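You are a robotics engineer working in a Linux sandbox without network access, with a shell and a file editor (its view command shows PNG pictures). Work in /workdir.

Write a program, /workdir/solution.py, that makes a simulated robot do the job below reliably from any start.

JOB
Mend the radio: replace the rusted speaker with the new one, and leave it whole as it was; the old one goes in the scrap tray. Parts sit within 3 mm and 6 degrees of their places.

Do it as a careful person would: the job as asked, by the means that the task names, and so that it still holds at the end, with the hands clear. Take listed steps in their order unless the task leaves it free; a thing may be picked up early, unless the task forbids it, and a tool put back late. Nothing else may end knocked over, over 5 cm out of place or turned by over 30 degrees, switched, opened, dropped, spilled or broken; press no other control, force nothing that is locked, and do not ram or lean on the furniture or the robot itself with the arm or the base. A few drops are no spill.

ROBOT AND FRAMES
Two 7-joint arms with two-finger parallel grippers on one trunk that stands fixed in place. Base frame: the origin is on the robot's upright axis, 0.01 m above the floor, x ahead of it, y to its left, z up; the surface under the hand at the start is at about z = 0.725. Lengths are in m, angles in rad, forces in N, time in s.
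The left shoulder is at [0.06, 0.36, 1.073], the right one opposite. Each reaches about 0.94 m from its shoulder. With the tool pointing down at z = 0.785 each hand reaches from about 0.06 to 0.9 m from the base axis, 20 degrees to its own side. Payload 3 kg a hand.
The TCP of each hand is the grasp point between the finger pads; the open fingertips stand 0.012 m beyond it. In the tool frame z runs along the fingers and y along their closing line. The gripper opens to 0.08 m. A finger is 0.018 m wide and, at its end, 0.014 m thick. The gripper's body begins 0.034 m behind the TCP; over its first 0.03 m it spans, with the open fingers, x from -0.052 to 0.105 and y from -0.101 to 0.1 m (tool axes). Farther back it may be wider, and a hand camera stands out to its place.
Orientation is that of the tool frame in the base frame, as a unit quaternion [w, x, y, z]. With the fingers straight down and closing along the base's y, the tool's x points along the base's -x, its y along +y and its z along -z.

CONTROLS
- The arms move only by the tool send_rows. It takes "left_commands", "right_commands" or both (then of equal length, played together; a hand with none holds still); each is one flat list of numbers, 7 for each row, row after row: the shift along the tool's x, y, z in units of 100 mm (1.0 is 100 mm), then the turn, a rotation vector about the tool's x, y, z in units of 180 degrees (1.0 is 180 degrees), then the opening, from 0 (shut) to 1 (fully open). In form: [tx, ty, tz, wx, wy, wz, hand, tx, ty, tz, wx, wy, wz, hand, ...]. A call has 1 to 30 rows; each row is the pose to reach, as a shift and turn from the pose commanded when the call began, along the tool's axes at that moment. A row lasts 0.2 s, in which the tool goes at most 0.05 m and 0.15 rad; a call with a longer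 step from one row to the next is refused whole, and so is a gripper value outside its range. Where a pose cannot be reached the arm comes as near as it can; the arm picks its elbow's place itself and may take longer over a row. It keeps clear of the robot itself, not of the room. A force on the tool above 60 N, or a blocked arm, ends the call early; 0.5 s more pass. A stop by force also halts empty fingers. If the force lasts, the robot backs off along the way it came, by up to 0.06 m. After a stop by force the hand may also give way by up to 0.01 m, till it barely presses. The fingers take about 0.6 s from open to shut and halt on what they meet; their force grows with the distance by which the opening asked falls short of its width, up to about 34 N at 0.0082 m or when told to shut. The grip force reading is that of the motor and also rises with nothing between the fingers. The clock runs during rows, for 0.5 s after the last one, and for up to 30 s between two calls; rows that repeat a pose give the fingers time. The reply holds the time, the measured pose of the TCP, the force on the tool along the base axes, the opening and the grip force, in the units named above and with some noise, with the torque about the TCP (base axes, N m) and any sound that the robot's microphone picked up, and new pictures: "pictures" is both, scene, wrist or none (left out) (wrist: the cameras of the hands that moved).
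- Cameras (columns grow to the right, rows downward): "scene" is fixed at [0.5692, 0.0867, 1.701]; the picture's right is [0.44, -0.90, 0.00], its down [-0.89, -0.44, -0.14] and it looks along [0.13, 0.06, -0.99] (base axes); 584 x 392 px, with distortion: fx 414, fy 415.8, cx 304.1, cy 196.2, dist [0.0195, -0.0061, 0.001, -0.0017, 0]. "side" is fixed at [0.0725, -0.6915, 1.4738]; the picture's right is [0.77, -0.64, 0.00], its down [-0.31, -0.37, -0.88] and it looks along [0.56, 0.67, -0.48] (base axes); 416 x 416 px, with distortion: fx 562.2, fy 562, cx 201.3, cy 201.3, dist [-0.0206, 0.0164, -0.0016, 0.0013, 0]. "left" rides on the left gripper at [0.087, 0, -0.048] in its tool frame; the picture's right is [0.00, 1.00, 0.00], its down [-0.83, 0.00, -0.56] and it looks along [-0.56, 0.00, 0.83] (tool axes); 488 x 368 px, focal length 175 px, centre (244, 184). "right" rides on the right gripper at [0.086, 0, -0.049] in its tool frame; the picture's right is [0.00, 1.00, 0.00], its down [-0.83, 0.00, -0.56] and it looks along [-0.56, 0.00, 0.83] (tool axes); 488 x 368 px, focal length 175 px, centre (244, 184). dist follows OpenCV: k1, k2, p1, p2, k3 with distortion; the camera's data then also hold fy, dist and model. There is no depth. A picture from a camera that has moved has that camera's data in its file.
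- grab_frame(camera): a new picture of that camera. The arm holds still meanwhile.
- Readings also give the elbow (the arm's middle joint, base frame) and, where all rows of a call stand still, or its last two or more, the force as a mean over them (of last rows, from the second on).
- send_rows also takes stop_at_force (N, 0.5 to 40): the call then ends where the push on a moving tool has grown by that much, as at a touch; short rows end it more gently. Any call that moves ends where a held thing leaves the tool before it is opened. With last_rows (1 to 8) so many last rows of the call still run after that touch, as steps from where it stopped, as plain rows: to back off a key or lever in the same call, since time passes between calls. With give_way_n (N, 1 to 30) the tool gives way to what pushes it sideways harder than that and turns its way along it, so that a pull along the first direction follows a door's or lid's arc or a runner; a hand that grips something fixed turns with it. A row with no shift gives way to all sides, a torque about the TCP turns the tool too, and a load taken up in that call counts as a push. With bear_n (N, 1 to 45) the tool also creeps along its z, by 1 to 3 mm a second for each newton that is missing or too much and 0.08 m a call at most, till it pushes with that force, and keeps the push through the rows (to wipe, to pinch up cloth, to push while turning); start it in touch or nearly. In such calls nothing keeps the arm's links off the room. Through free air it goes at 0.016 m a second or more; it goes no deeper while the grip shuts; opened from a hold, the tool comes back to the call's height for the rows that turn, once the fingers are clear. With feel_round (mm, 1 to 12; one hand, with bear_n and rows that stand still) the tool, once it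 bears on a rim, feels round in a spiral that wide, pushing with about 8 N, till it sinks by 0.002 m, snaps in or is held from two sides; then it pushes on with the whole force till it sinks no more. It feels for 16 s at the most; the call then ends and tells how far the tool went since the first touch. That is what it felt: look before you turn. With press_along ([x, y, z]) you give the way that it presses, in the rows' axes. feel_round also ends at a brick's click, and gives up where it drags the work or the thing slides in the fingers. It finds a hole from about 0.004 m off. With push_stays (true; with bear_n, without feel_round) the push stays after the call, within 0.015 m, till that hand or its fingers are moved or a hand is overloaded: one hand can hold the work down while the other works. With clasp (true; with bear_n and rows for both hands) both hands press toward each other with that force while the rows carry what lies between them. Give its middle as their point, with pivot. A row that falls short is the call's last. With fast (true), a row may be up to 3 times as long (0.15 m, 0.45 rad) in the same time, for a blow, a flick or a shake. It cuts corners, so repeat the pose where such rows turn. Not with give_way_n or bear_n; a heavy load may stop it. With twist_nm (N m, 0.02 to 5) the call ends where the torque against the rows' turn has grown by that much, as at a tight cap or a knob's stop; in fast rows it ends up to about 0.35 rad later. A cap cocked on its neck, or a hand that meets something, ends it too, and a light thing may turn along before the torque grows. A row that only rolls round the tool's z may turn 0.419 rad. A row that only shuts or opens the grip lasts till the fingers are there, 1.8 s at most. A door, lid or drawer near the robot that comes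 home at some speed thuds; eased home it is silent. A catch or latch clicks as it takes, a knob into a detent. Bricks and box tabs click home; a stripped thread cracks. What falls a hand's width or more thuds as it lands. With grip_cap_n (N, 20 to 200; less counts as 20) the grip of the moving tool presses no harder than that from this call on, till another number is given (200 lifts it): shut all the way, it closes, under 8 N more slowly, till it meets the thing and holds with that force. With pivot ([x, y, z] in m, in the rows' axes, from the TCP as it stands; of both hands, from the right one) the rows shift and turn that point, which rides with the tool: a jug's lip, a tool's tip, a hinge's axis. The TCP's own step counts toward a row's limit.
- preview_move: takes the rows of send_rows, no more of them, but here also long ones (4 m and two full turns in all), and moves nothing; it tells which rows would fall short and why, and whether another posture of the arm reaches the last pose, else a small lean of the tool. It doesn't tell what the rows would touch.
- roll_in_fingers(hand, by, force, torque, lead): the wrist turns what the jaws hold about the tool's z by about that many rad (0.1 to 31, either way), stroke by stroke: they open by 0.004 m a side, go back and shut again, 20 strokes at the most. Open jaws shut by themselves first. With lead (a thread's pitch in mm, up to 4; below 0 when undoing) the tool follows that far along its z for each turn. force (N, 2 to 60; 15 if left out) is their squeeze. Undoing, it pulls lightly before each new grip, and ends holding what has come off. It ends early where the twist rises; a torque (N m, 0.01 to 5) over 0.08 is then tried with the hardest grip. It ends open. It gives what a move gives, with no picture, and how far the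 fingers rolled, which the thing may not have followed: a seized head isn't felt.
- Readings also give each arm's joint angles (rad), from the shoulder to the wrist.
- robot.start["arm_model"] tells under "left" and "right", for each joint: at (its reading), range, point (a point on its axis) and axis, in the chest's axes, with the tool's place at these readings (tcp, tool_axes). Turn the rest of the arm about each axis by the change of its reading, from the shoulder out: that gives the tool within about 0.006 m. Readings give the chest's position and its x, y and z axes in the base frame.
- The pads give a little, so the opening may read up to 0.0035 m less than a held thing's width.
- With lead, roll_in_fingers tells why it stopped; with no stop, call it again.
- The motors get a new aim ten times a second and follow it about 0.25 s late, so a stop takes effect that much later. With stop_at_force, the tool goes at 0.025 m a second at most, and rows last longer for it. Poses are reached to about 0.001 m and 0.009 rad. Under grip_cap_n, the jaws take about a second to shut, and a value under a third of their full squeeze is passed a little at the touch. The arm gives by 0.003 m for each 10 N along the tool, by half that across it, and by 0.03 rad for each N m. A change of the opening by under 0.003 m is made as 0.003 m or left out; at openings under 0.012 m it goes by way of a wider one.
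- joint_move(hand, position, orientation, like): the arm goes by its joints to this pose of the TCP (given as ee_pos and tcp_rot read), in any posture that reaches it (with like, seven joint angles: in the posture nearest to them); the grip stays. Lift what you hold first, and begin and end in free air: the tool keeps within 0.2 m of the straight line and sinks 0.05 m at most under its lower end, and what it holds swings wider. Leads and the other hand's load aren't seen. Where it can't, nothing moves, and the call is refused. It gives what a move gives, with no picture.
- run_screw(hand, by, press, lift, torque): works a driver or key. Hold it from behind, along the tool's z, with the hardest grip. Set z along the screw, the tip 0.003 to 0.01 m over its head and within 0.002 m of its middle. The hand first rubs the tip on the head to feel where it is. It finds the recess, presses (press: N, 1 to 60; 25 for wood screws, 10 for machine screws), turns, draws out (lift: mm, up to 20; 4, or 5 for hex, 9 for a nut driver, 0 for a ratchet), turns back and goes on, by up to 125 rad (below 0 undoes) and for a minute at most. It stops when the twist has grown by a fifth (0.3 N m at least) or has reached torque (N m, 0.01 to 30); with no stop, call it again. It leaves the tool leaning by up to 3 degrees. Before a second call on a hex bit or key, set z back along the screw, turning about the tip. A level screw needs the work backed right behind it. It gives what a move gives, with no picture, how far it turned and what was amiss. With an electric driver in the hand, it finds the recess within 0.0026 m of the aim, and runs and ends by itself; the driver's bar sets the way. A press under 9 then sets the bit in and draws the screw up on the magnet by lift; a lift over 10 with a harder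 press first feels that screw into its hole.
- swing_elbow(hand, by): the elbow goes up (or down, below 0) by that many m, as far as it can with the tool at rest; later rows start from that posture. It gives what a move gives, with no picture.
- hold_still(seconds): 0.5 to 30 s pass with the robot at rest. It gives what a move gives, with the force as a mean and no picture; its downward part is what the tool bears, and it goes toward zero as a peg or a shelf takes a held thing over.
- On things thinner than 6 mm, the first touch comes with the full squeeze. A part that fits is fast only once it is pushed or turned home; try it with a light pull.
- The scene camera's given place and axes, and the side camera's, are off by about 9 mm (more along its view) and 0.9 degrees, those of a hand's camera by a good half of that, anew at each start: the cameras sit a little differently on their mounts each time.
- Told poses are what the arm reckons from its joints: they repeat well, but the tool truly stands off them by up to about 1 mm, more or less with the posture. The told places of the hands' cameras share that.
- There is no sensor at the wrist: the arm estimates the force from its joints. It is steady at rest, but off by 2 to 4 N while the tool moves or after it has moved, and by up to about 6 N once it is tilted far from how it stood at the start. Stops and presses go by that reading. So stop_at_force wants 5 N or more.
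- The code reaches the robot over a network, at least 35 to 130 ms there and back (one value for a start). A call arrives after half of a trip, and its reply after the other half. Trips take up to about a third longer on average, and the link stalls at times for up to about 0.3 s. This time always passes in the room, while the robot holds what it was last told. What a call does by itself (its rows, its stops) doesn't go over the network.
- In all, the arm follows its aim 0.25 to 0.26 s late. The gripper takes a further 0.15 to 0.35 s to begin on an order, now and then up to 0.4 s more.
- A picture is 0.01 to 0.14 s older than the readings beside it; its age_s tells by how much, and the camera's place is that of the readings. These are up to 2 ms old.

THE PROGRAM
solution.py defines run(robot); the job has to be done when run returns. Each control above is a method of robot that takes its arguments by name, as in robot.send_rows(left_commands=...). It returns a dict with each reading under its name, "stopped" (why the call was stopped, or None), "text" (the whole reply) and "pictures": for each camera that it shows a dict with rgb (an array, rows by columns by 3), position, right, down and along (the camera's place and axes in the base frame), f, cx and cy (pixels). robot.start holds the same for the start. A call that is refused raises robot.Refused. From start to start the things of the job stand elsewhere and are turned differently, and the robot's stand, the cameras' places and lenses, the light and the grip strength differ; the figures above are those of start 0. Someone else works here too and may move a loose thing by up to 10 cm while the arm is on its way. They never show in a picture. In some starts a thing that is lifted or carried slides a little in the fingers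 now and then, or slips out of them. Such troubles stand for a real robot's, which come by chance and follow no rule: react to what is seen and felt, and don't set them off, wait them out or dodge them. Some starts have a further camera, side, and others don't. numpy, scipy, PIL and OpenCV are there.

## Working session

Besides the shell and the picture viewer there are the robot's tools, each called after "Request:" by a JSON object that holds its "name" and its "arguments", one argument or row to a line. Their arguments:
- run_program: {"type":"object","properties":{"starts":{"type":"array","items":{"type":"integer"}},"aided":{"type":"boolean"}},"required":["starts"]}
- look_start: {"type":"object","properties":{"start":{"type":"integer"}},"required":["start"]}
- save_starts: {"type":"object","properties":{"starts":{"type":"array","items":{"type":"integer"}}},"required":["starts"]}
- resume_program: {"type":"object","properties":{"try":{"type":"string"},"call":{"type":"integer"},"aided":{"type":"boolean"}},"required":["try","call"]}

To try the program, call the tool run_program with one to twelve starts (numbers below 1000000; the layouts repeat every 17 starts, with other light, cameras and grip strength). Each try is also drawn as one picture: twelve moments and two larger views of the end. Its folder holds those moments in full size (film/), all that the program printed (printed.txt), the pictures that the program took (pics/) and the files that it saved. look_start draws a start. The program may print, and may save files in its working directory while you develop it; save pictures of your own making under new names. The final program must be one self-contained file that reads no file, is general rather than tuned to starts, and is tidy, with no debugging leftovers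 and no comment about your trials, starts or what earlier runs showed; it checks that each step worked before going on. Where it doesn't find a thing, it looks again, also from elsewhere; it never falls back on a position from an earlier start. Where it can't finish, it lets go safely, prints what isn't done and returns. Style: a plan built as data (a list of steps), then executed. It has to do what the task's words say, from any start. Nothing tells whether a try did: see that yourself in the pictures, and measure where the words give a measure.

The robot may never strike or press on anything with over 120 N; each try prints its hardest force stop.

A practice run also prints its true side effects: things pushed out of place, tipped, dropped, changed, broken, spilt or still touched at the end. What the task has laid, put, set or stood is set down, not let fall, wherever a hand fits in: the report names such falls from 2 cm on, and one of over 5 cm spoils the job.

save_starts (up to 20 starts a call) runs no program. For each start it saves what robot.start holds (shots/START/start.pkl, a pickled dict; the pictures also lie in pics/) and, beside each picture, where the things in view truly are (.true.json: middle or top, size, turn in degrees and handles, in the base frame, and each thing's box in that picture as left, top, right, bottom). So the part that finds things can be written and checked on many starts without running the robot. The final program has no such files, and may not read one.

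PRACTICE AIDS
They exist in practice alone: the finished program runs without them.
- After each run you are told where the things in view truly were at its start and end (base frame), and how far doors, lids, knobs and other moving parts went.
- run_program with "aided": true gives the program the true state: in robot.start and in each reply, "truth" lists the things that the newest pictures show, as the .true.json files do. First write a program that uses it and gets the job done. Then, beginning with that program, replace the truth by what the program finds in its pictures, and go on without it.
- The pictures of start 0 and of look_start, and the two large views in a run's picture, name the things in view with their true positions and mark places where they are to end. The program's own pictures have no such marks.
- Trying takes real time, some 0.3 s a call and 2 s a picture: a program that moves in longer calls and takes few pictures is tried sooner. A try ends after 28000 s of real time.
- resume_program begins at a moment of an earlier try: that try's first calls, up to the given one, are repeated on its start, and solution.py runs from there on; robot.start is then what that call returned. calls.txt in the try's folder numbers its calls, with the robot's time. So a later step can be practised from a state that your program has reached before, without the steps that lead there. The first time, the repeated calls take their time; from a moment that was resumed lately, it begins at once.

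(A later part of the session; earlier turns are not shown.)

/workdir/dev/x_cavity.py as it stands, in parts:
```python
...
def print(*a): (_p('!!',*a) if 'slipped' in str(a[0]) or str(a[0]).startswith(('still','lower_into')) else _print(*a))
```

View /workdir/tmp/a.png

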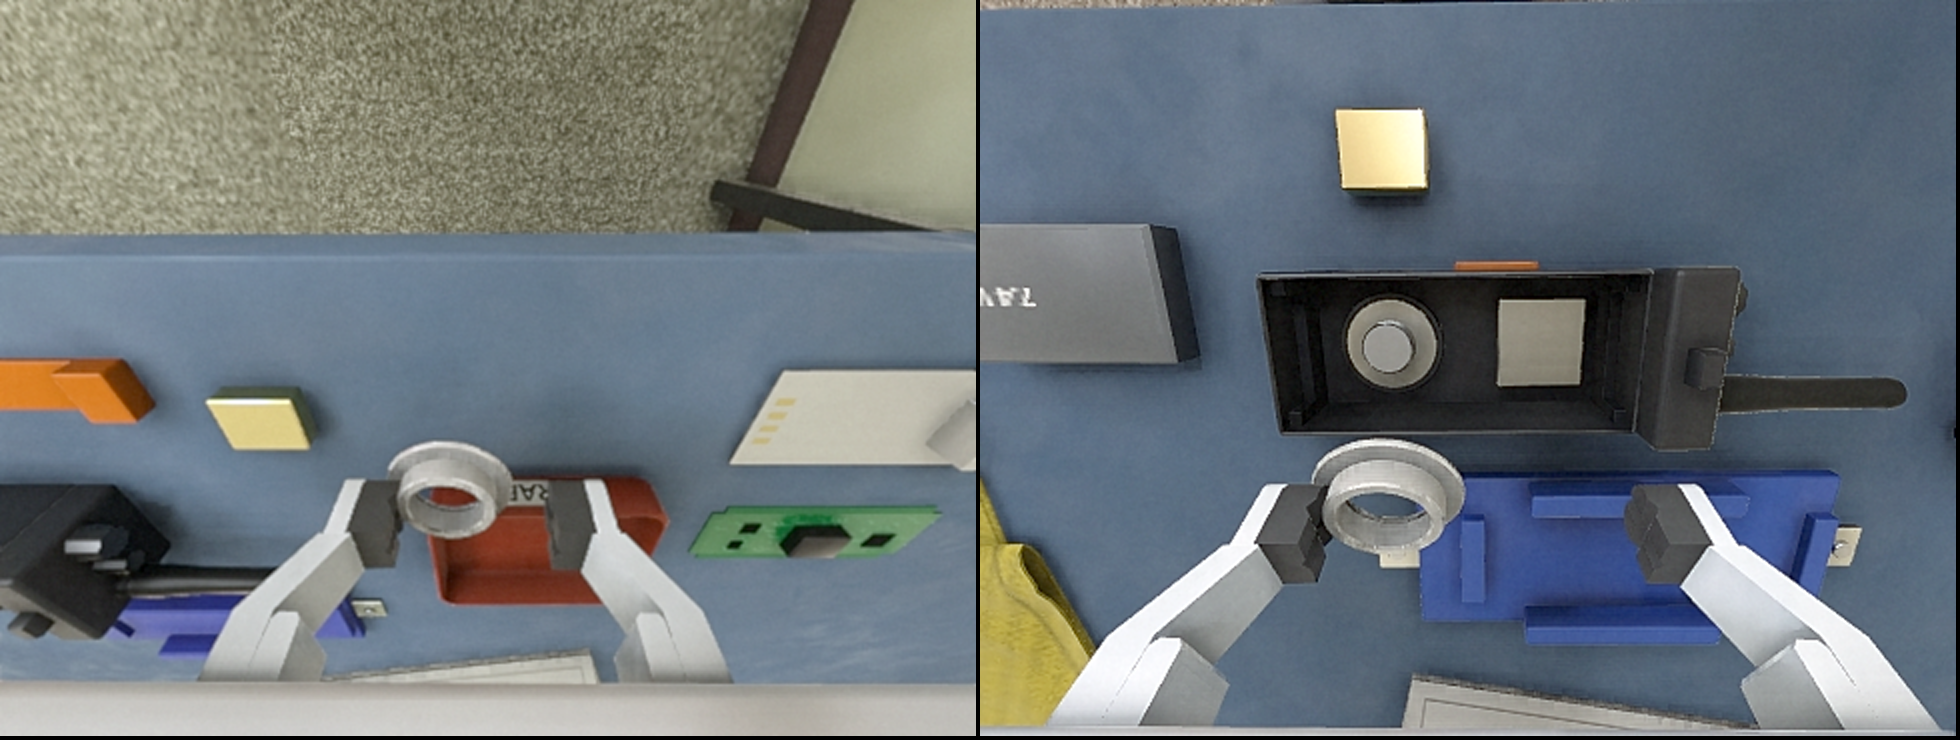

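```bash
cd /workdir && cat > tmp/cl.py <<'EOF'
import glob,re,numpy as np,collections
res=collections.defaultdict(list)
for f in sorted(glob.glob('runs/0[2-4]*/log.txt')):
    cur=None
    for l in open(f):
        m=re.search(r'let_go (.*?) \((\S+) (\S+) (\S+)',l)
        if m: cur=[m.group(1),np.array([float(m.group(k)) for k in (2,3)]),'in' if 'lower_into' in prev else 'table']
        elif cur:
            m=re.search(r'track v\d+ %s \w+ \((\S+) (\S+) .*TRUE d\[([^]]*)\]'%cur[0],l)
            if m:
                d=np.array(m.group(3).split(),float); p=np.array([float(m.group(1)),float(m.group(2))])
                res[cur[0],cur[2]].append((f[5:-8].replace('start',''),*(p-d[:2]-cur[1]),-d[2])); cur=None
            elif 'STEP' in l or '!!' in l: cur=None
        prev=l
for k,v in sorted(res.items()):
    print(k,len(v),' '.join('%s(%.1f,%.1f,%.0f)'%x for x in v if np.hypot(x[1],x[2])>3.2))
EOF
python3 tmp/cl.py; cat dev/x_cling.py; grep -h "still v.*False" runs/0[2-4]*/log.txt | cut -c1-120
```

```text
('battery', 'in') 46 
('battery', 'table') 61 028_102(0.2,9.4,-1) 028_114(-1.6,-2.8,-1)
('board', 'in') 33 
('board', 'table') 48 029_108(-1.7,-3.9,-0)
('can', 'in') 49 024_5(0.0,-3.5,1) 029_106(-1.2,-3.9,0) 029_106(0.4,7.1,0) 029_106(0.4,-5.3,0) 029_106(0.1,-5.5,0)
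('can', 'table') 62 037_123(0.2,5.1,-0) 037_123(-3.7,-0.9,-0) 038_124(-4.3,0.0,-0) 048_208(-1.9,-6.5,-0) 048_211(-1.4,-6.7,-1) 048_215(-4.0,-4.7,0)
('chassis', 'in') 31 031_104(3.2,-1.8,0)
('chassis', 'table') 51 028_105(1.4,-3.3,-0) 029_114(1.1,-3.9,0) 040_117(0.9,-3.5,0)
('clip', 'in') 26 026_115(-1.5,-6.5,1) 029_106(-0.8,-6.9,1) 037_122(-0.3,-4.9,1) 048_205(-1.0,-6.5,2)
('clip', 'table') 54 023_5(1.1,5.1,0) 031_112(4.8,-1.3,0) 031_113(-8.0,26.0,38) 036_118(-3.0,-7.2,-1)
('new speaker', 'in') 36 
('new speaker', 'table') 56 
('old speaker', 'table') 38 
('radio', 'in') 40 
('radio', 'table') 77 028_106(-2.1,-3.8,1) 037_122(2.4,13.0,-0)
('ring', 'in') 35 031_112(4.7,20.0,4) 048_208(28.7,10.0,74)
('ring', 'table') 40 
def run(robot):
    arm=Arm(robot,'left')
    def e(tag):
        r=robot.grab_frame(camera='left'); tr=r['truth']; tr=tr.get('things') if isinstance(tr,dict) else tr
        print(tag,[(t['centre'],t['tilt']) for t in tr if t['name']=='belt clip'],arm.width)
    e('start'); arm.open_to(0); e('shut')
    for k in range(2):
        arm.advance(40,step=8); arm.rise(-10,step=4,touch=7); arm.open_to(41.6); e('open'); arm.advance(-45,step=8); e('up')
        arm.open_to(0)
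        if arm.width<5: break
 214  !! still v44 board False e0.37 c0.67 TRUE d[-0.1  0.3 -0.7] yaw+0.4 tilt 0
 222  !! still v46 board False e0.40 c0.75 TRUE d[-0.3  0.3 -0.7] yaw+0.3 tilt 0
 468  !! still v108 battery False e0.01 c0.02 TRUE d[43.2 31.5 -0.2] yaw+2.6 tilt 0
 262  !! still v49 ring False e0.00 c0.00 
 273  !! still v52 ring False e0.00 c0.00 
 285  !! still v55 ring False e0.00 c0.00 
 290  !! still v57 ring False e0.00 c0.00 
 348  !! still v62 battery False e0.00 c0.00 TRUE d[-75.1  46.9   0.6] yaw-1.5 tilt 0
  30  !! still v13 new speaker False e0.00 c-0.01 TRUE d[-49.4 -21.9  -0. ] yaw+0.0 tilt 0
  37  !! still v16 new speaker False e0.01 c0.00 TRUE d[49.2 59.4 -0.6] yaw+0.0 tilt 0
  91   !! still v26 clip False e0.26 c0.41 TRUE d[-7.9  1.3 -0.4] yaw+0.1 tilt 0
 258  !! still v53 board False e0.12 c0.25 TRUE d[ -0.7 -68.1   0.1] yaw+0.0 tilt 0
  55  !! still v21 new speaker False e0.01 c-0.00 TRUE d[ 22.2 -60.3  -1.1] yaw+0.0 tilt 0
 460  !! still v105 old speaker False e0.38 c0.38 TRUE d[-0.5  1.  -0.3] yaw+0.0 tilt 0
 356  !! still v94 ring False e0.00 c0.40 
 398  !! still v100 old speaker False e0.18 c0.46 TRUE d[ 0.9  4.2 -4.1] yaw+0.0 tilt 2
 403  !! still v102 old speaker False e0.10 c0.47 TRUE d[ 0.9  3.9 -4.1] yaw+0.0 tilt 2
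 408  !! still v104 old speaker False e0.12 c0.51 TRUE d[ 0.9  4.1 -4.1] yaw+0.0 tilt 2
 414  !! still v106 old speaker False e0.20 c0.51 TRUE d[ 0.9  4.1 -4.1] yaw+0.0 tilt 2
 420  !! still v108 old speaker False e0.18 c0.52 TRUE d[ 1.   4.1 -4.1] yaw+0.0 tilt 2
 425  !! still v110 old speaker False e0.14 c0.44 TRUE d[ 0.9  4.2 -4.1] yaw+0.0 tilt 2
 430  !! still v112 old speaker False e0.07 c0.41 TRUE d[ 0.9  4.2 -4.1] yaw+0.0 tilt 2
 435  !! still v114 old speaker False e0.16 c0.48 TRUE d[ 1.   4.2 -4.1] yaw+0.0 tilt 2
 442  !! still v116 old speaker False e0.13 c0.48 TRUE d[ 1.   4.2 -4.1] yaw+0.0 tilt 2
 448  !! still v118 old speaker False e0.05 c0.45 TRUE d[ 1.1  4.1 -4.1] yaw+0.0 tilt 2
 453  !! still v120 old speaker False e0.22 c0.40 TRUE d[ 1.1  4.1 -4.1] yaw+0.0 tilt 2
 458  !! still v122 old speaker False e0.10 c0.47 TRUE d[ 1.   4.1 -4.1] yaw+0.0 tilt 2
 485  !! still v132 old speaker False e0.14 c0.49 TRUE d[ 0.9  4.1 -4.1] yaw+0.0 tilt 2
 490  !! still v134 old speaker False e0.07 c0.41 TRUE d[ 1.   4.1 -4.1] yaw+0.0 tilt 2
 495  !! still v136 old speaker False e0.14 c0.44 TRUE d[ 1.   4.1 -4.1] yaw+0.0 tilt 2
 500  !! still v138 old speaker False e0.14 c0.51 TRUE d[ 1.   4.1 -4.1] yaw+0.0 tilt 2
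 506  !! still v140 old speaker False e0.13 c0.50 TRUE d[ 1.   4.1 -4.1] yaw+0.0 tilt 2
 511  !! still v142 old speaker False e0.08 c0.47 TRUE d[ 1.   4.1 -4.1] yaw+0.0 tilt 2
 521  !! still v144 old speaker False e0.16 c0.48 TRUE d[ 1.1  4.  -4.1] yaw+0.0 tilt 2
 526  !! still v146 old speaker False e0.12 c0.47 TRUE d[ 1.   4.  -4.1] yaw+0.0 tilt 2
  97   !! still v26 clip False e0.26 c0.28 TRUE d[ 7.6 -0.5 -0.3] yaw-0.3 tilt 0
  41  !! still v16 new speaker False e0.00 c-0.00 TRUE d[-93.4  20.5   0.5] yaw+0.0 tilt 0
 167   !! still v33 can False e0.11 c-0.01 TRUE d[-19.4 -27.6  -0. ] yaw-56.7 tilt 0
 198   !! still v39 ring False e0.00 c0.38 TRUE d[  2.4   7.7 -45.4] yaw+0.0 tilt 2
 194   !! still v35 can False e0.04 c0.56 TRUE d[ 4.  -7.3  0.1] yaw+0.1 tilt 0
```

```bash
cd /workdir; cp -r src bak/8; wc -l src/*; cat src/a_geom.py src/b_shapes.py
```

```text
   217 src/a_geom.py
   106 src/b_shapes.py
   277 src/c_vision.py
   138 src/d_arm.py
   399 src/e_bench.py
   163 src/e_search.py
    68 src/e_spinch.py
   704 src/f_job.py
  2072 total
import itertools
import re
from collections import Counter, namedtuple
from contextlib import suppress
from functools import cached_property, reduce

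import cv2
import numpy as np
from numpy.linalg import inv, norm
from scipy.spatial.transform import Rotation


# ---------------------------------------------------------------- geometry

def motion(steps):
    """Poses for shifts and rotation vectors, given as [..., 6]."""
    steps = np.asarray(steps, float)
    poses = np.zeros(steps.shape[:-1] + (4, 4))
    turns = Rotation.from_rotvec(steps[..., 3:].reshape(-1, 3), degrees=True)
    poses[..., :3, :3] = turns.as_matrix().reshape(steps.shape[:-1] + (3, 3))
    poses[..., :3, 3] = steps[..., :3]
    poses[..., 3, 3] = 1
    return poses


def steps_of(pose):
    turn = Rotation.from_matrix(pose[:3, :3]).as_rotvec(degrees=True)
    return np.concatenate([pose[:3, 3], turn])


def at(x=0, y=0, z=0, yaw=0):
    return motion([x, y, z, 0, 0, yaw])


def raised(pose, height):
    return at(z=height) @ pose


def between(first, last, share):
    return first @ motion(share * steps_of(inv(first) @ last))


def level(pose, z):
    return at(*pose[:2, 3], z, yaw_of(pose))


def apart(first, last):
    """The distance and the angle between two poses."""
    steps = steps_of(inv(first) @ last)
    return norm(steps[:3]), norm(steps[3:])


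def yaw_of(pose):
    return np.degrees(np.arctan2(-pose[0, 1], pose[1, 1]))


def tilt_of(pose):
    return np.degrees(np.arccos(np.clip(pose[2, 2], -1, 1)))


def wrap(angle, period=360):
    return (angle + period / 2) % period - period / 2


def carry(pose, points):
    return points @ np.swapaxes(pose[..., :3, :3], -1, -2) + pose[..., None, :3, 3]


def unit(vectors):
    return vectors / (norm(vectors, axis=-1, keepdims=True) + 1e-9)


def swing(first, last):
    """The shortest turn that takes one direction to another."""
    angle = np.degrees(np.arccos(np.clip(np.dot(first, last), -1, 1)))
    return motion([0, 0, 0, *angle * unit(np.cross(first, last))])


def pointing_down(yaw=0, lean=0):
    """The tool's orientation; with a lean the wrist tips over toward the camera's side."""
    return at(yaw=yaw) @ motion([0, 0, 0, 0, 180 - lean, 0])


# ---------------------------------------------------------------- shapes

Solid = namedtuple('Solid', 'low high colour bevel round')
MIRRORING = ('silver', 'rust')  # of a thin metal plate, only the upper face stands out


def box(x, y, z, colour, bevel=0.0):
    """A block; an extent is a (from, to) pair or a half width."""
    spans = np.array([(-e, e) if np.isscalar(e) else e for e in (x, y, z)], float)
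    return Solid(spans[:, 0], spans[:, 1], colour, bevel, False)


def drum(radius, z, colour, bevel=0.0):
    return box(radius, radius, z, colour, bevel)._replace(round=True)


def corners_of(block):
    return np.array(list(itertools.product(*zip(block.low, block.high))))


def edges_of(solid, spacing=2.5):
    """Points along a solid's edges, each with the normals of the two faces that meet there."""
    ends = {-1: solid.low, 1: solid.high}
    axes = np.eye(3)
    if solid.round:
        radius = solid.high[0]
        for angle in np.linspace(0, 2 * np.pi, int(9 * radius / spacing), endpoint=False):
            out = np.array([np.cos(angle), np.sin(angle), 0])
            for side, end in ends.items():
                yield radius * out + end[2] * axes[2], out, side * axes[2]
        return
    for along, side_a, side_b in itertools.product(range(3), ends, ends):
        a, b = (along + 1) % 3, (along + 2) % 3
        first, last = solid.low[along] + solid.bevel + 1, solid.high[along] - solid.bevel - 1
        for place in np.linspace(first, last, max(0, int((last - first) / spacing + 1))):
            point = place * axes[along] + ends[side_a][a] * axes[a] + ends[side_b][b] * axes[b]
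            yield point, side_a * axes[a], side_b * axes[b]


def enter(solid, origins, rays):
    """How far along each ray a solid begins, and when it passes each axis's face; x, y, z come first."""
    near, far = [], []
    if solid.round:
        a = rays[0] ** 2 + rays[1] ** 2 + 1e-12
        b = origins[0] * rays[0] + origins[1] * rays[1]
        square = b * b - a * (origins[0] ** 2 + origins[1] ** 2 - float(solid.high[0]) ** 2)
        half = np.sign(square) * np.sqrt(np.abs(square))
        near, far = [(-b - half) / a] * 2, [(half - b) / a] * 2
    for axis in range(len(near), 3):
        low, high = ((float(end[axis]) - origins[axis]) / (rays[axis] + 1e-12) for end in solid[:2])
        near.append(np.minimum(low, high))
        far.append(np.maximum(low, high))
    start = reduce(np.maximum, near)
    return np.where((start < reduce(np.minimum, far)) & (start > 0), start, np.inf), near


class Shape:
    def __init__(self, *solids):
        self.solids = solids
        rows = [(*edge, [solid.bevel], solid.colour in MIRRORING and solid.high[2] - solid.low[2] < 5)
                for solid in solids for edge in edges_of(solid)]
        self.corner, self.face_a, self.face_b, self.bevel, self.sheet = map(np.array, zip(*rows))
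        self.tangent = np.cross(self.face_a, self.face_b)
        self.low = np.min([solid.low for solid in solids], 0)
        self.high = np.max([solid.high for solid in solids], 0)
        self.colour, self.round = solids[0].colour, solids[0].round
        self.symmetric = np.allclose(sum(solid.low + solid.high for solid in solids)[:2], 0)


class Thing:
    """A shape that lies in the room, or rides on a carrier: an arm or another thing."""

    def __init__(self, shape, pose, scale=1.0, name=''):
        self.shape, self.offset, self.scale, self.name = shape, pose, scale, name
        self.carrier = None
        self.lost = False
        self.fallen = False  # no hand has taken it since it slipped
        self.askew = False  # held, but not squarely in the left hand's plain grip
        self.sightings = []  # since it was last touched

    @property
    def pose(self):
        return self.carrier.pose @ self.offset if self.carrier else self.offset

    @property
    def size(self):
        return np.diag([self.scale] * 3 + [1])

    @property
    def frame(self):
        return self.pose @ self.size

    @property
    def middle(self):
        return at(*self.scale * (self.shape.low + self.shape.high) / 2)

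    @property
    def radius(self):
        return self.scale * norm(self.shape.high - self.shape.low) / 2

    @property
    def points(self):
        return carry(self.frame, self.shape.corner[::3])

    def put(self, pose, carrier=None):
        self.carrier = carrier
        self.offset = inv(carrier.pose) @ pose if carrier else pose

    def touch(self):
        """Forgets the earlier pictures of it and of what it lies in."""
        self.sightings = []
        if isinstance(self.carrier, Thing):
            self.carrier.touch()

    def moved_to(self, pose):
        return Thing(self.shape, pose, self.scale, self.name)


def cast(eye, rays, things):
    """For each ray from the eye: how far off it meets a thing, and that face's colour and axis."""
    reach = np.full(len(rays), 1e6)
    colour = np.full(len(rays), 'table', dtype='U8')
    face = np.full(len(rays), 2)
    for thing in things:
        back = inv(thing.frame)
        origin, local = back[:3, :3] @ eye + back[:3, 3], back[:3, :3] @ rays.T
        for solid in thing.shape.solids:
            start, faces = enter(solid, origin, local)
            nearer = np.flatnonzero(start < reach)
            reach[nearer], colour[nearer] = start[nearer], solid.colour
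            face[nearer] = np.argmax([passed[nearer] for passed in faces], 0)
    return reach, colour, face


# The radio's frame: x across it, y toward the antenna, z up from under the middle of its cavity.
# These are its proportions; its size is measured.
HOUSING = Shape(
    box(30.5, 70.5, (0.5, 3), 'black'),
    box((-31.6, -30), (-71.4, 73), (0, 38.4), 'black', 1.2),
    box((30, 31.6), (-71.4, 73), (0, 38.4), 'black', 1.2),
    box(31.6, (-71.4, -70), (0, 38.4), 'black', 1.2),
    box(31.7, (69.7, 91.3), (0, 51.8), 'black', 3),
    box(5.8, (76.7, 84.6), (51.8, 59), 'black', 0.6),
    box((12.5, 24.7), (103, 178), (20.6, 32.8), 'black', 6),
    box((-27, -13), (84, 111), (19.7, 33.7), 'black', 7),
    box((-8.5, 4), (85, 110), (20.5, 33), 'black', 6),
    box((-34.4, -31), (-0.1, 30), (24.6, 34.3), 'orange', 0.7),
    box(19.9, (18.3, 56), (6.4, 8.4), 'silver'),
    box((-31.7, -31.6), (-56.8, -15.5), (23.7, 33.2), 'silver'))
FITTINGS = Shape(  # inside the housing; they hardly show, but fingers would meet them
    box(22, (-53.3, -9.3), (3, 8), 'black'),
    *[box(30, y, (3, 17), 'black') for y in ((-70, -63.5), (63.5, 70))],
    *[box(x, y, (3, 31.8), 'black') for x in ((-30, -23.6), (23.6, 30)) for y in ((-70, -62), (62, 70))])
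CLIP = Shape(
    box(13.05, (-55.7, 35.5), (0, 2.8), 'orange', 0.5),
    box(13.1, (35.5, 55.7), (0, 11.8), 'orange', 1),
    box(6.6, (40.8, 50.2), (-0.05, 0.05), 'any'))
BATTERY = Shape(
    box(29.1, 44, (0, 17.3), 'grey', 3.1),
    box(3.8, (-33.5, -8.5), (17.2, 17.35), 'silver'))
CHASSIS = Shape(
    box(29.15, 68.8, (0, 3), 'silver', 0.4),
    box(14, (20.2, 57.2), (1, 20), 'silver', 1.5))
CAN = Shape(
    box(13.8, 16.9, (9, 10.8), 'brass'),
    *[box(x, 16.9, (0, 9.1), 'brass') for x in ((-13.8, -11.3), (11.3, 13.8))],
    *[box(13.8, y, (0, 9.1), 'brass') for y in ((-16.9, -14.4), (14.4, 16.9))],
    box(11.35, 14.45, (-0.05, 0.05), 'any'))
BOARD = Shape(
    box(28.4, 61, (0, 2), 'green'),
    box(22.4, 68.2, (0, 2), 'green'),
    box(11.15, 14.3, (1, 10.7), 'black', 0.8),
    box((-12.3, -2.5), (-45.3, -35.7), (1.9, 2.05), 'black'),
    box((6.3, 14.5), (-46.3, -38.7), (1.9, 2.05), 'black'),
    box((-1.7, 12.7), (39.3, 53.2), (1.9, 2.05), 'black'))
RING = Shape(
    drum(20.4, (0, 1.8), 'silver', 0.3),
    drum(15.05, (1.8, 9.6), 'silver', 0.3),
    drum(11.7, (-0.05, 9.65), 'any'))
NEW_SPEAKER, OLD_SPEAKER = (Shape(drum(20.3, (0, 4), colour), drum(11, (4, 12.5), colour))
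                            for colour in ('silver', 'rust'))
HOLDER = Shape(
    box(45.1, 107.3, (-8, 0), 'blue', 1),
    box((-44.5, -32.9), 50.4, (0, 13.9), 'blue', 1),
    box((32.9, 44.5), 50.4, (0, 13.9), 'blue', 1),
    box(25.3, (-84.5, -72.4), (0, 6.1), 'blue', 1),
    box(25.3, (92.4, 104.8), (0, 6.1), 'blue', 1),
    box(12.5, 130, (-7.9, -5), 'any'))

# One finger in the tool's frame, y counted from its pad: what it hides, and its sharp edges.
FINGER = Shape(
    box(10, (-1, 15.5), (-8, 10), 'hand'),
    box(10, (7, 22), (-15, -5), 'hand'),
    box(10, (10, 28), (-23, -14), 'hand'),
    box(12, (6, 32), (-40, -22), 'hand'))
PALM = Shape(box(18, 100, (-70, -35), 'hand'))
FINGER_EDGES = [
    ((9, 9.1, -5), (9, 9.1, 7.5)), ((9, 14, -5), (9, 14, 7.5)), ((9, 1, 9), (9, 13, 9)),
    ((-9, 1, -5.9), (-9, 7, -5.9)), ((-7, 8.4, -5.9), (7, 8.4, -5.9)),
    ((9, 16.4, -8), (9, 25.1, -21)), ((-9, 8.6, -8), (-9, 15.35, -21))]
FINGER_WHITE = [(11.5, -3), (11.5, 0), (11.5, 3), (11.5, 6), (15, -10), (18, -14), (20, -17)]
CAMERA_PLACE, CAMERA_ELEVATION = np.array([87, 0, -48]), 56

TABLE_HEIGHT = 733  # a first guess
FARTHEST = 950  # no hand gets at what lies farther ahead
TRAY_FLOOR, TRAY_RIM, HOLDER_FLOOR = 4, 22, 8
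LEDGE_DISTANCE = 32.2  # from the speaker's middle
LOOKOUTS = np.array([(740, 600), (750, 420), (750, 240), (740, 60), (700, -120)])


def tray_shape(a, b):
    walls = [(a, (b - 4, b)), (a, (-b, 4 - b)), ((a - 4, a), b), ((-a, 4 - a), b)]
    return Shape(box(a, b, (0, TRAY_FLOOR), 'red'), *[box(x, y, (0, TRAY_RIM), 'red') for x, y in walls])


# y: where along the thing; floor: the height on it that the fingertips stay above; yaw: the tool's.
Grip = namedtuple('Grip', 'y floor width yaw lean', defaults=(0,))
# A snap fit is pulled by one hand's grip while the other's fingers, so far apart, hold the radio down.
Snap = namedtuple('Snap', 'puller pull down')
# home: y and z in the radio; entry: how far above that its guides begin;
# grips: the first is the one to fit it with; base: the loose part under it; hugs: it fits round that.
Part = namedtuple('Part', 'shape home entry grips snap base hugs', defaults=(None, None, False))

RADIO_GRIP = Grip(42, 23, 64, -90)
PARTS = {
    'clip': Part(CLIP, (35.3, 52), 7, [Grip(45.6, 3, 20.2, 0), Grip(45.6, 2, 26.2, -90)],
                 Snap('left', Grip(46, 1, 26.2, -90, 40), Grip(50, 38.4, 57, 90, 26))),
    'battery': Part(BATTERY, (-24.6, 34.7), 17, [Grip(0, 5, 58, -90)],
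                    Snap('right', Grip(28, 5, 58, 90, 35), Grip(35, 51.8, 0, -90, 40))),
    'chassis': Part(CHASSIS, (0, 31.8), 7, [Grip(33, 7.2, 28, -90), Grip(38.7, 5, 37, 0)],
                    Snap('left', Grip(49, 7, 28, -90, 36), Grip(16.5, 38.4, 57, 90, 36)), base='can'),
    'can': Part(CAN, (0, 19), 9, [Grip(0, 2.5, 33.8, 0), Grip(0, 1, 27.6, -90)], base='board', hugs=True),
    'board': Part(BOARD, (0, 17), 22, [Grip(0, 3, 28.2, 0), Grip(0, 3, 22.3, -90)], base='ring'),
    'ring': Part(RING, (-31.3, 7), 9, [Grip(0, 1.8, 30, 0)], base='new speaker', hugs=True),
    'old speaker': Part(OLD_SPEAKER, (-31.3, 3), 5, [Grip(0, 4, 21.7, 0)]),
    'new speaker': Part(NEW_SPEAKER, (-31.3, 3), 5, [Grip(0, 4, 21.7, 0)]),
}
SNAP_FITS = ['chassis', 'battery', 'clip']  # from the inside out
```

```bash
cd /workdir; cat src/c_vision.py
```

```text
# ---------------------------------------------------------------- vision

Outline = namedtuple('Outline', 'points tangents weights')
Patches = namedtuple('Patches', 'points colours weights')

# Hue and its tolerance, range of saturation, range of brightness; the fingers count as white.
COLOURS = {
    'table': (206, 26, (0.19, 0.52), (0.25, 0.9)),
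    'blue': (222, 25, (0.5, 1), (0.15, 1)),
    'orange': (18, 12, (0.45, 1), (0.55, 2)),
    'red': (0, 13, (0.55, 1), (0.2, 0.9)),
    'rust': (23, 11.5, (0.3, 0.9), (0.12, 0.75)),
    'brass': (44, 16, (0.22, 0.8), (0.2, 2)),
    'shaded brass': (95, 70, (0.16, 1), (0.1, 2)),
    'green': (130, 38, (0.3, 1), (0.1, 1)),
    'silver': (0, 180, (0, 0.2), (0.55, 2)),
    'shaded silver': (0, 180, (0, 0.27), (0.33, 2)),
    'grey': (0, 180, (0, 0.17), (0.12, 0.75)),
    'black': (0, 180, (0, 0.35), (0, 0.45)),
    'any': (0, 180, (0, 1), (0, 2)),
}
LAYER = {colour: layer for layer, colour in enumerate(COLOURS)}


def outline(thing, eye, others=()):
    """The edges of a thing that show from the eye, in the thing's own frame."""
    shape, frame = thing.shape, thing.frame
    sight = unit(carry(inv(frame), eye[None]) - shape.corner)
    shows_a, shows_b = ((face * sight).sum(1) > 0 for face in (shape.face_a, shape.face_b))
    outward = shape.face_a + shape.face_b
    across = unit(np.cross(shape.tangent, sight))
    across *= np.sign((across * outward).sum(1, keepdims=True) + 1e-9)
    bulge = np.where((shows_a & shows_b)[:, None], unit(outward), across)
    points = shape.corner + shape.bevel * (bulge - outward)

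    distance = norm(carry(frame, shape.corner) - eye, axis=1)
    (reach_a, colour_a, axis_a), (reach_b, colour_b, axis_b) = (
        cast(eye, unit(carry(frame, shape.corner + side * across) - eye), [thing, *others])
        for side in (-0.04, 0.04))
    crease = (axis_a != axis_b) | (np.abs(reach_a - reach_b) > 1.5)
    weights = np.where(colour_a != colour_b, 1.0, 0.4 * crease)
    keep = (shows_a | shows_b) & (np.minimum(reach_a, reach_b) > distance - 0.8) & (weights > 0)
    keep &= ~shape.sheet | (outward[:, 2] * frame[2, 2] > 0)
    return Outline(points[keep], shape.tangent[keep], weights[keep])


def patches(thing, eye, others=()):
    """Spots on a thing, which should have its colours, and spots round it, which should not."""
    shape = thing.shape
    spots = np.random.default_rng(0).uniform(shape.low - [7, 7, 0], shape.high + [7, 7, 0], (200, 3))
    sight = carry(thing.frame, spots) - eye
    reach, colours, _ = cast(eye, unit(sight), [thing])
    on = colours != 'table'
    reach, colours = np.where(on, reach, norm(sight, axis=1)), np.where(on, colours, shape.colour)
    shown = reach < cast(eye, unit(sight), others)[0] + 1
    weights = np.where(on, 1 / max((on & shown).sum(), 1), -0.5 / max((~on & shown).sum(), 1))
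    points = carry(inv(thing.frame), eye + reach[:, None] * unit(sight))
    return Patches(points[shown], [LAYER[colour] for colour in colours[shown]], weights[shown])


def balanced(weights, normals):
    """Weights under which a long thing's ends count nearly as much as its sides."""
    alike = ((normals @ (normals.T * weights @ normals)) * normals).sum(1)
    return weights / np.sqrt(alike + 4)


def told_pose(picture):
    pose = np.eye(4)
    pose[:3] = np.transpose([picture[key] for key in ('right', 'down', 'along', 'position')])
    return motion(steps_of(pose) * [1000, 1000, 1000, 1, 1, 1])


class Lens:
    """A hand camera: its told place on the tool, how far it is off that, and its white."""

    def __init__(self, mount):
        self.mount, self.error, self.white = mount, np.eye(4), np.full(3, 200.0)


class View:
    """One picture of a hand camera."""

    def __init__(self, picture, lens, hands=()):
        self.lens, self.hands, self.told = lens, list(hands), told_pose(picture)
        self.focal, self.centre = picture['f'], np.array([picture['cx'], picture['cy']]) - 0.5
        self.rgb = (picture['rgb'] * (200 / lens.white)).astype(np.float32)
        self.smooth = cv2.GaussianBlur(self.rgb, (0, 0), 0.6)

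    @property
    def camera(self):
        return self.told @ self.lens.error

    @property
    def tool(self):
        return self.told @ inv(self.lens.mount)

    @property
    def eye(self):
        return self.camera[:3, 3]

    def pixels(self, points):
        """Where points of the camera's frame lie in the picture."""
        return self.centre + self.focal * points[..., :2] / np.maximum(points[..., 2:], 1)

    def project(self, points):
        return self.pixels(carry(inv(self.camera), points))

    def inside(self, pixels, margin=3):
        size = np.array(self.rgb.shape[1::-1])
        return ((pixels > margin) & (pixels < size - 1 - margin)).all(-1)

    def trace(self, to_camera, edges):
        """The pixels of an outline and its normals there."""
        pixels = self.pixels(carry(to_camera, edges.points))
        along = unit(self.pixels(carry(to_camera, edges.points + 0.1 * edges.tangents)) - pixels)
        return pixels, along[..., ::-1] * [1, -1]

    def read(self, maps, layers, pixels):
        """Values of a stack of maps at pixels; outside the picture, those of its border."""
        column, row = np.moveaxis(np.clip(pixels + 0.5, 0, np.array(maps.shape[:0:-1]) - 1), -1, 0)
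        return maps[layers, row.astype(int), column.astype(int)]

    @cached_property
    def edge_maps(self):
        """For eight directions: how much each pixel looks like an edge with that normal."""
        soft = cv2.GaussianBlur(self.rgb, (0, 0), 0.9)
        down, right = np.gradient(soft, axis=(0, 1))
        slopes = np.array([norm(np.cos(a) * right + np.sin(a) * down, axis=2)
                           for a in np.arange(8) * np.pi / 8])
        clear = np.maximum(slopes - 1.5 * np.roll(slopes, 4, 0), 0)
        return np.array([cv2.GaussianBlur(layer / (layer + 5), (0, 0), 0.8) for layer in clear])

    def edges_at(self, pixels, normals):
        layers = np.round(np.arctan2(normals[..., 1], normals[..., 0]) * 8 / np.pi).astype(int) % 8
        return self.read(self.edge_maps, layers, pixels)

    def edge_score(self, to_cameras, edges):
        """How well an outline lies on edges, for each of many similar frames."""
        normals = self.trace(to_cameras[len(to_cameras) // 2], edges)[1]
        pixels = self.pixels(carry(to_cameras, edges.points))
        weights = balanced(edges.weights, normals)
        return self.edges_at(pixels, normals) @ weights / max(weights.sum(), 2)

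    @cached_property
    def colour_maps(self):
        """For each colour: 1 where it shows, 0 where another does, a little where nothing does."""
        hue, saturation, value = cv2.split(cv2.cvtColor(self.smooth / 200, cv2.COLOR_RGB2HSV))
        maps = np.float32([(np.abs(wrap(hue - middle)) <= tolerance) & (pale <= saturation)
                           & (saturation <= rich) & (dark <= value) & (value <= bright)
                           for middle, tolerance, (pale, rich), (dark, bright) in COLOURS.values()])
        maps[[LAYER['black'], LAYER['shaded silver']]] *= 1 - maps[LAYER['table']]
        hidden = np.ones(hue.shape, np.uint8)
        hidden[1:-1, 1:-1] = 0
        for piece in self.hands[:3]:
            for solid in piece.shape.solids:
                corners = self.project(carry(piece.frame, corners_of(solid)))
                cv2.fillConvexPoly(hidden, cv2.convexHull(corners.astype(np.int32)), 1)
        maps[:, hidden > 0] = 0.3
        return maps

    def colour_at(self, colour, points):
        return self.read(self.colour_maps, LAYER[colour], self.project(points))

    def colour_score(self, to_cameras, spots):
        pixels = self.pixels(carry(to_cameras, spots.points))
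        return self.read(self.colour_maps, spots.colours, pixels) @ spots.weights

    def nearest_edges(self, pixels, normals, reach):
        """How far along each normal the picture has an edge, and how clear that edge is."""
        if not len(pixels):
            return np.zeros((2, 0))
        offsets = np.arange(-reach - 1.25, reach + 1.3, 0.5)
        profile = 0
        for aside in (-1, 0, 1):
            start = pixels + aside * normals[:, ::-1] * [1, -1]
            spots = (start[:, None] + offsets[:, None] * normals[:, None]).astype(np.float32)
            profile += cv2.remap(self.smooth, spots, None, cv2.INTER_CUBIC) / 3
        slope = norm(profile[:, 2:] - profile[:, :-2], axis=2)
        before, here, after = slope[:, :-2], slope[:, 1:-1], slope[:, 2:]
        places = offsets[2:-2] + 0.25 * (after - before) / np.maximum(2 * here - before - after, 1e-6)
        peak = (here >= before) & (here > after)
        merit = peak * np.sqrt(here) * np.exp(-0.5 * (offsets[2:-2] / (0.6 * reach)) ** 2)
        best = np.arange(len(pixels)), merit.argmax(1)
        clarity = peak[best] * np.clip((here[best] - 4) / 12, 0, 1) * self.inside(pixels)
        return np.where(peak[best], places[best], 0), clarity


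def fit(sightings, to_cameras, spread, reaches=(3, 2.5, 2, 2, 1.5, 1.5)):
    """Parameters that lay outlines on the pictures' edges, and each outline's share that fits.

    sightings are (view, outline) pairs; to_cameras(parameters) gives the frame of each outline
    in its camera; spread tells how far from zero each parameter is likely to be.
    """
    spread = np.asarray(spread, float)
    free = np.flatnonzero(spread)
    values = np.zeros(len(spread))
    nudges = 1e-3 * np.diag(spread)[free]
    for reach in reaches:
        frames = zip(to_cameras(values), *(to_cameras(values + nudge) for nudge in nudges))
        slopes, gaps, weights, shares = [], [], [], []
        for (view, edges), (frame, *nudged) in zip(sightings, frames):
            pixels, normals = view.trace(frame, edges)
            gap, clarity = view.nearest_edges(pixels, normals, reach)
            shifted = view.pixels(carry(np.array(nudged), edges.points))
            slopes.append(1e3 * ((shifted - pixels) * normals).sum(2).T)
            gaps.append(gap)
            weights.append(clarity * edges.weights)
            shown = balanced(edges.weights * view.inside(pixels), normals)
            shares.append(shown * clarity @ (np.abs(gap) < 1.2) / max(shown.sum(), 2.5))
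        slope, gap, weight = map(np.concatenate, (slopes, gaps, weights))
        step = np.zeros(len(free))
        for _ in range(4):
            trust = weight / (1 + ((gap - slope @ step) / (0.5 * reach)) ** 2) ** 2
            step = np.linalg.solve(slope.T * trust @ slope + np.eye(len(free)),
                                   slope.T @ (trust * gap) - values[free] / spread[free])
        values[free] += step * spread[free]
    return values, shares


def lattice(*spans):
    """All motions with shifts and turns within these (range, step) pairs; None holds one still."""
    axes = [np.arange(-(span[0] // span[1]), span[0] // span[1] + 1) * span[1] if span else [0]
            for span in spans]
    return motion(list(itertools.product(*axes)))


def finger_outline(width):
    points = np.concatenate([np.linspace(a, b, 12) for a, b in FINGER_EDGES]) + [0, width / 2, 0]
    tangents = np.repeat([unit(np.subtract(b, a)) for a, b in FINGER_EDGES], 12, 0)
    both = [np.concatenate([values, values * [1, -1, 1]]) for values in (points, tangents)]
    return Outline(*both, np.ones(2 * len(points)))


def scores(view, thing, others, poses):
    """How well a thing would match the picture at each of many poses near its own."""
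    frames = inv(view.camera) @ poses @ inv(thing.pose) @ thing.frame
    edges, spots = outline(thing, view.eye, others), patches(thing, view.eye, others)
    edges = Outline(*(values[::len(values) // 150 + 1] for values in edges))
    return view.edge_score(frames, edges) + 0.6 * view.colour_score(frames, spots)


Match = namedtuple('Match', 'pose edges colours sighting')


def refine(view, thing, others, pivot, spread, earlier=()):
    """Fits a thing's pose, turning it about the pivot, and tells how well it then matches."""
    sighting = view, outline(thing, view.eye, others)
    sightings = [sighting, *earlier]

    def to_cameras(steps):
        frame = pivot @ motion(steps) @ inv(pivot) @ thing.frame
        return [inv(seen.camera) @ frame for seen, _ in sightings]

    steps, shares = fit(sightings, to_cameras, spread)
    colours = view.colour_score(to_cameras(steps)[0], patches(thing, view.eye, others))
    return Match(pivot @ motion(steps) @ inv(pivot) @ thing.pose, shares[0], colours, sighting)


def match(view, thing, others, pivot, motions, spread, tries=1):
    """The best match of a thing among these motions about the pivot, refined."""
    poses = pivot @ motions @ inv(pivot) @ thing.pose
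    merit, found = scores(view, thing, others, poses), []
    for _ in range(tries):
        best = merit.argmax()
        found.append(refine(view, thing.moved_to(poses[best]), others, pivot @ motions[best], spread))
        merit[norm(poses[:, :3, 3] - poses[best, :3, 3], axis=1) < 3.1] = -1
    return max(found, key=quality)


def quality(found):
    return found.edges + found.colours


def believable(found):
    return found.edges > 0.33 and quality(found) > 0.9
```

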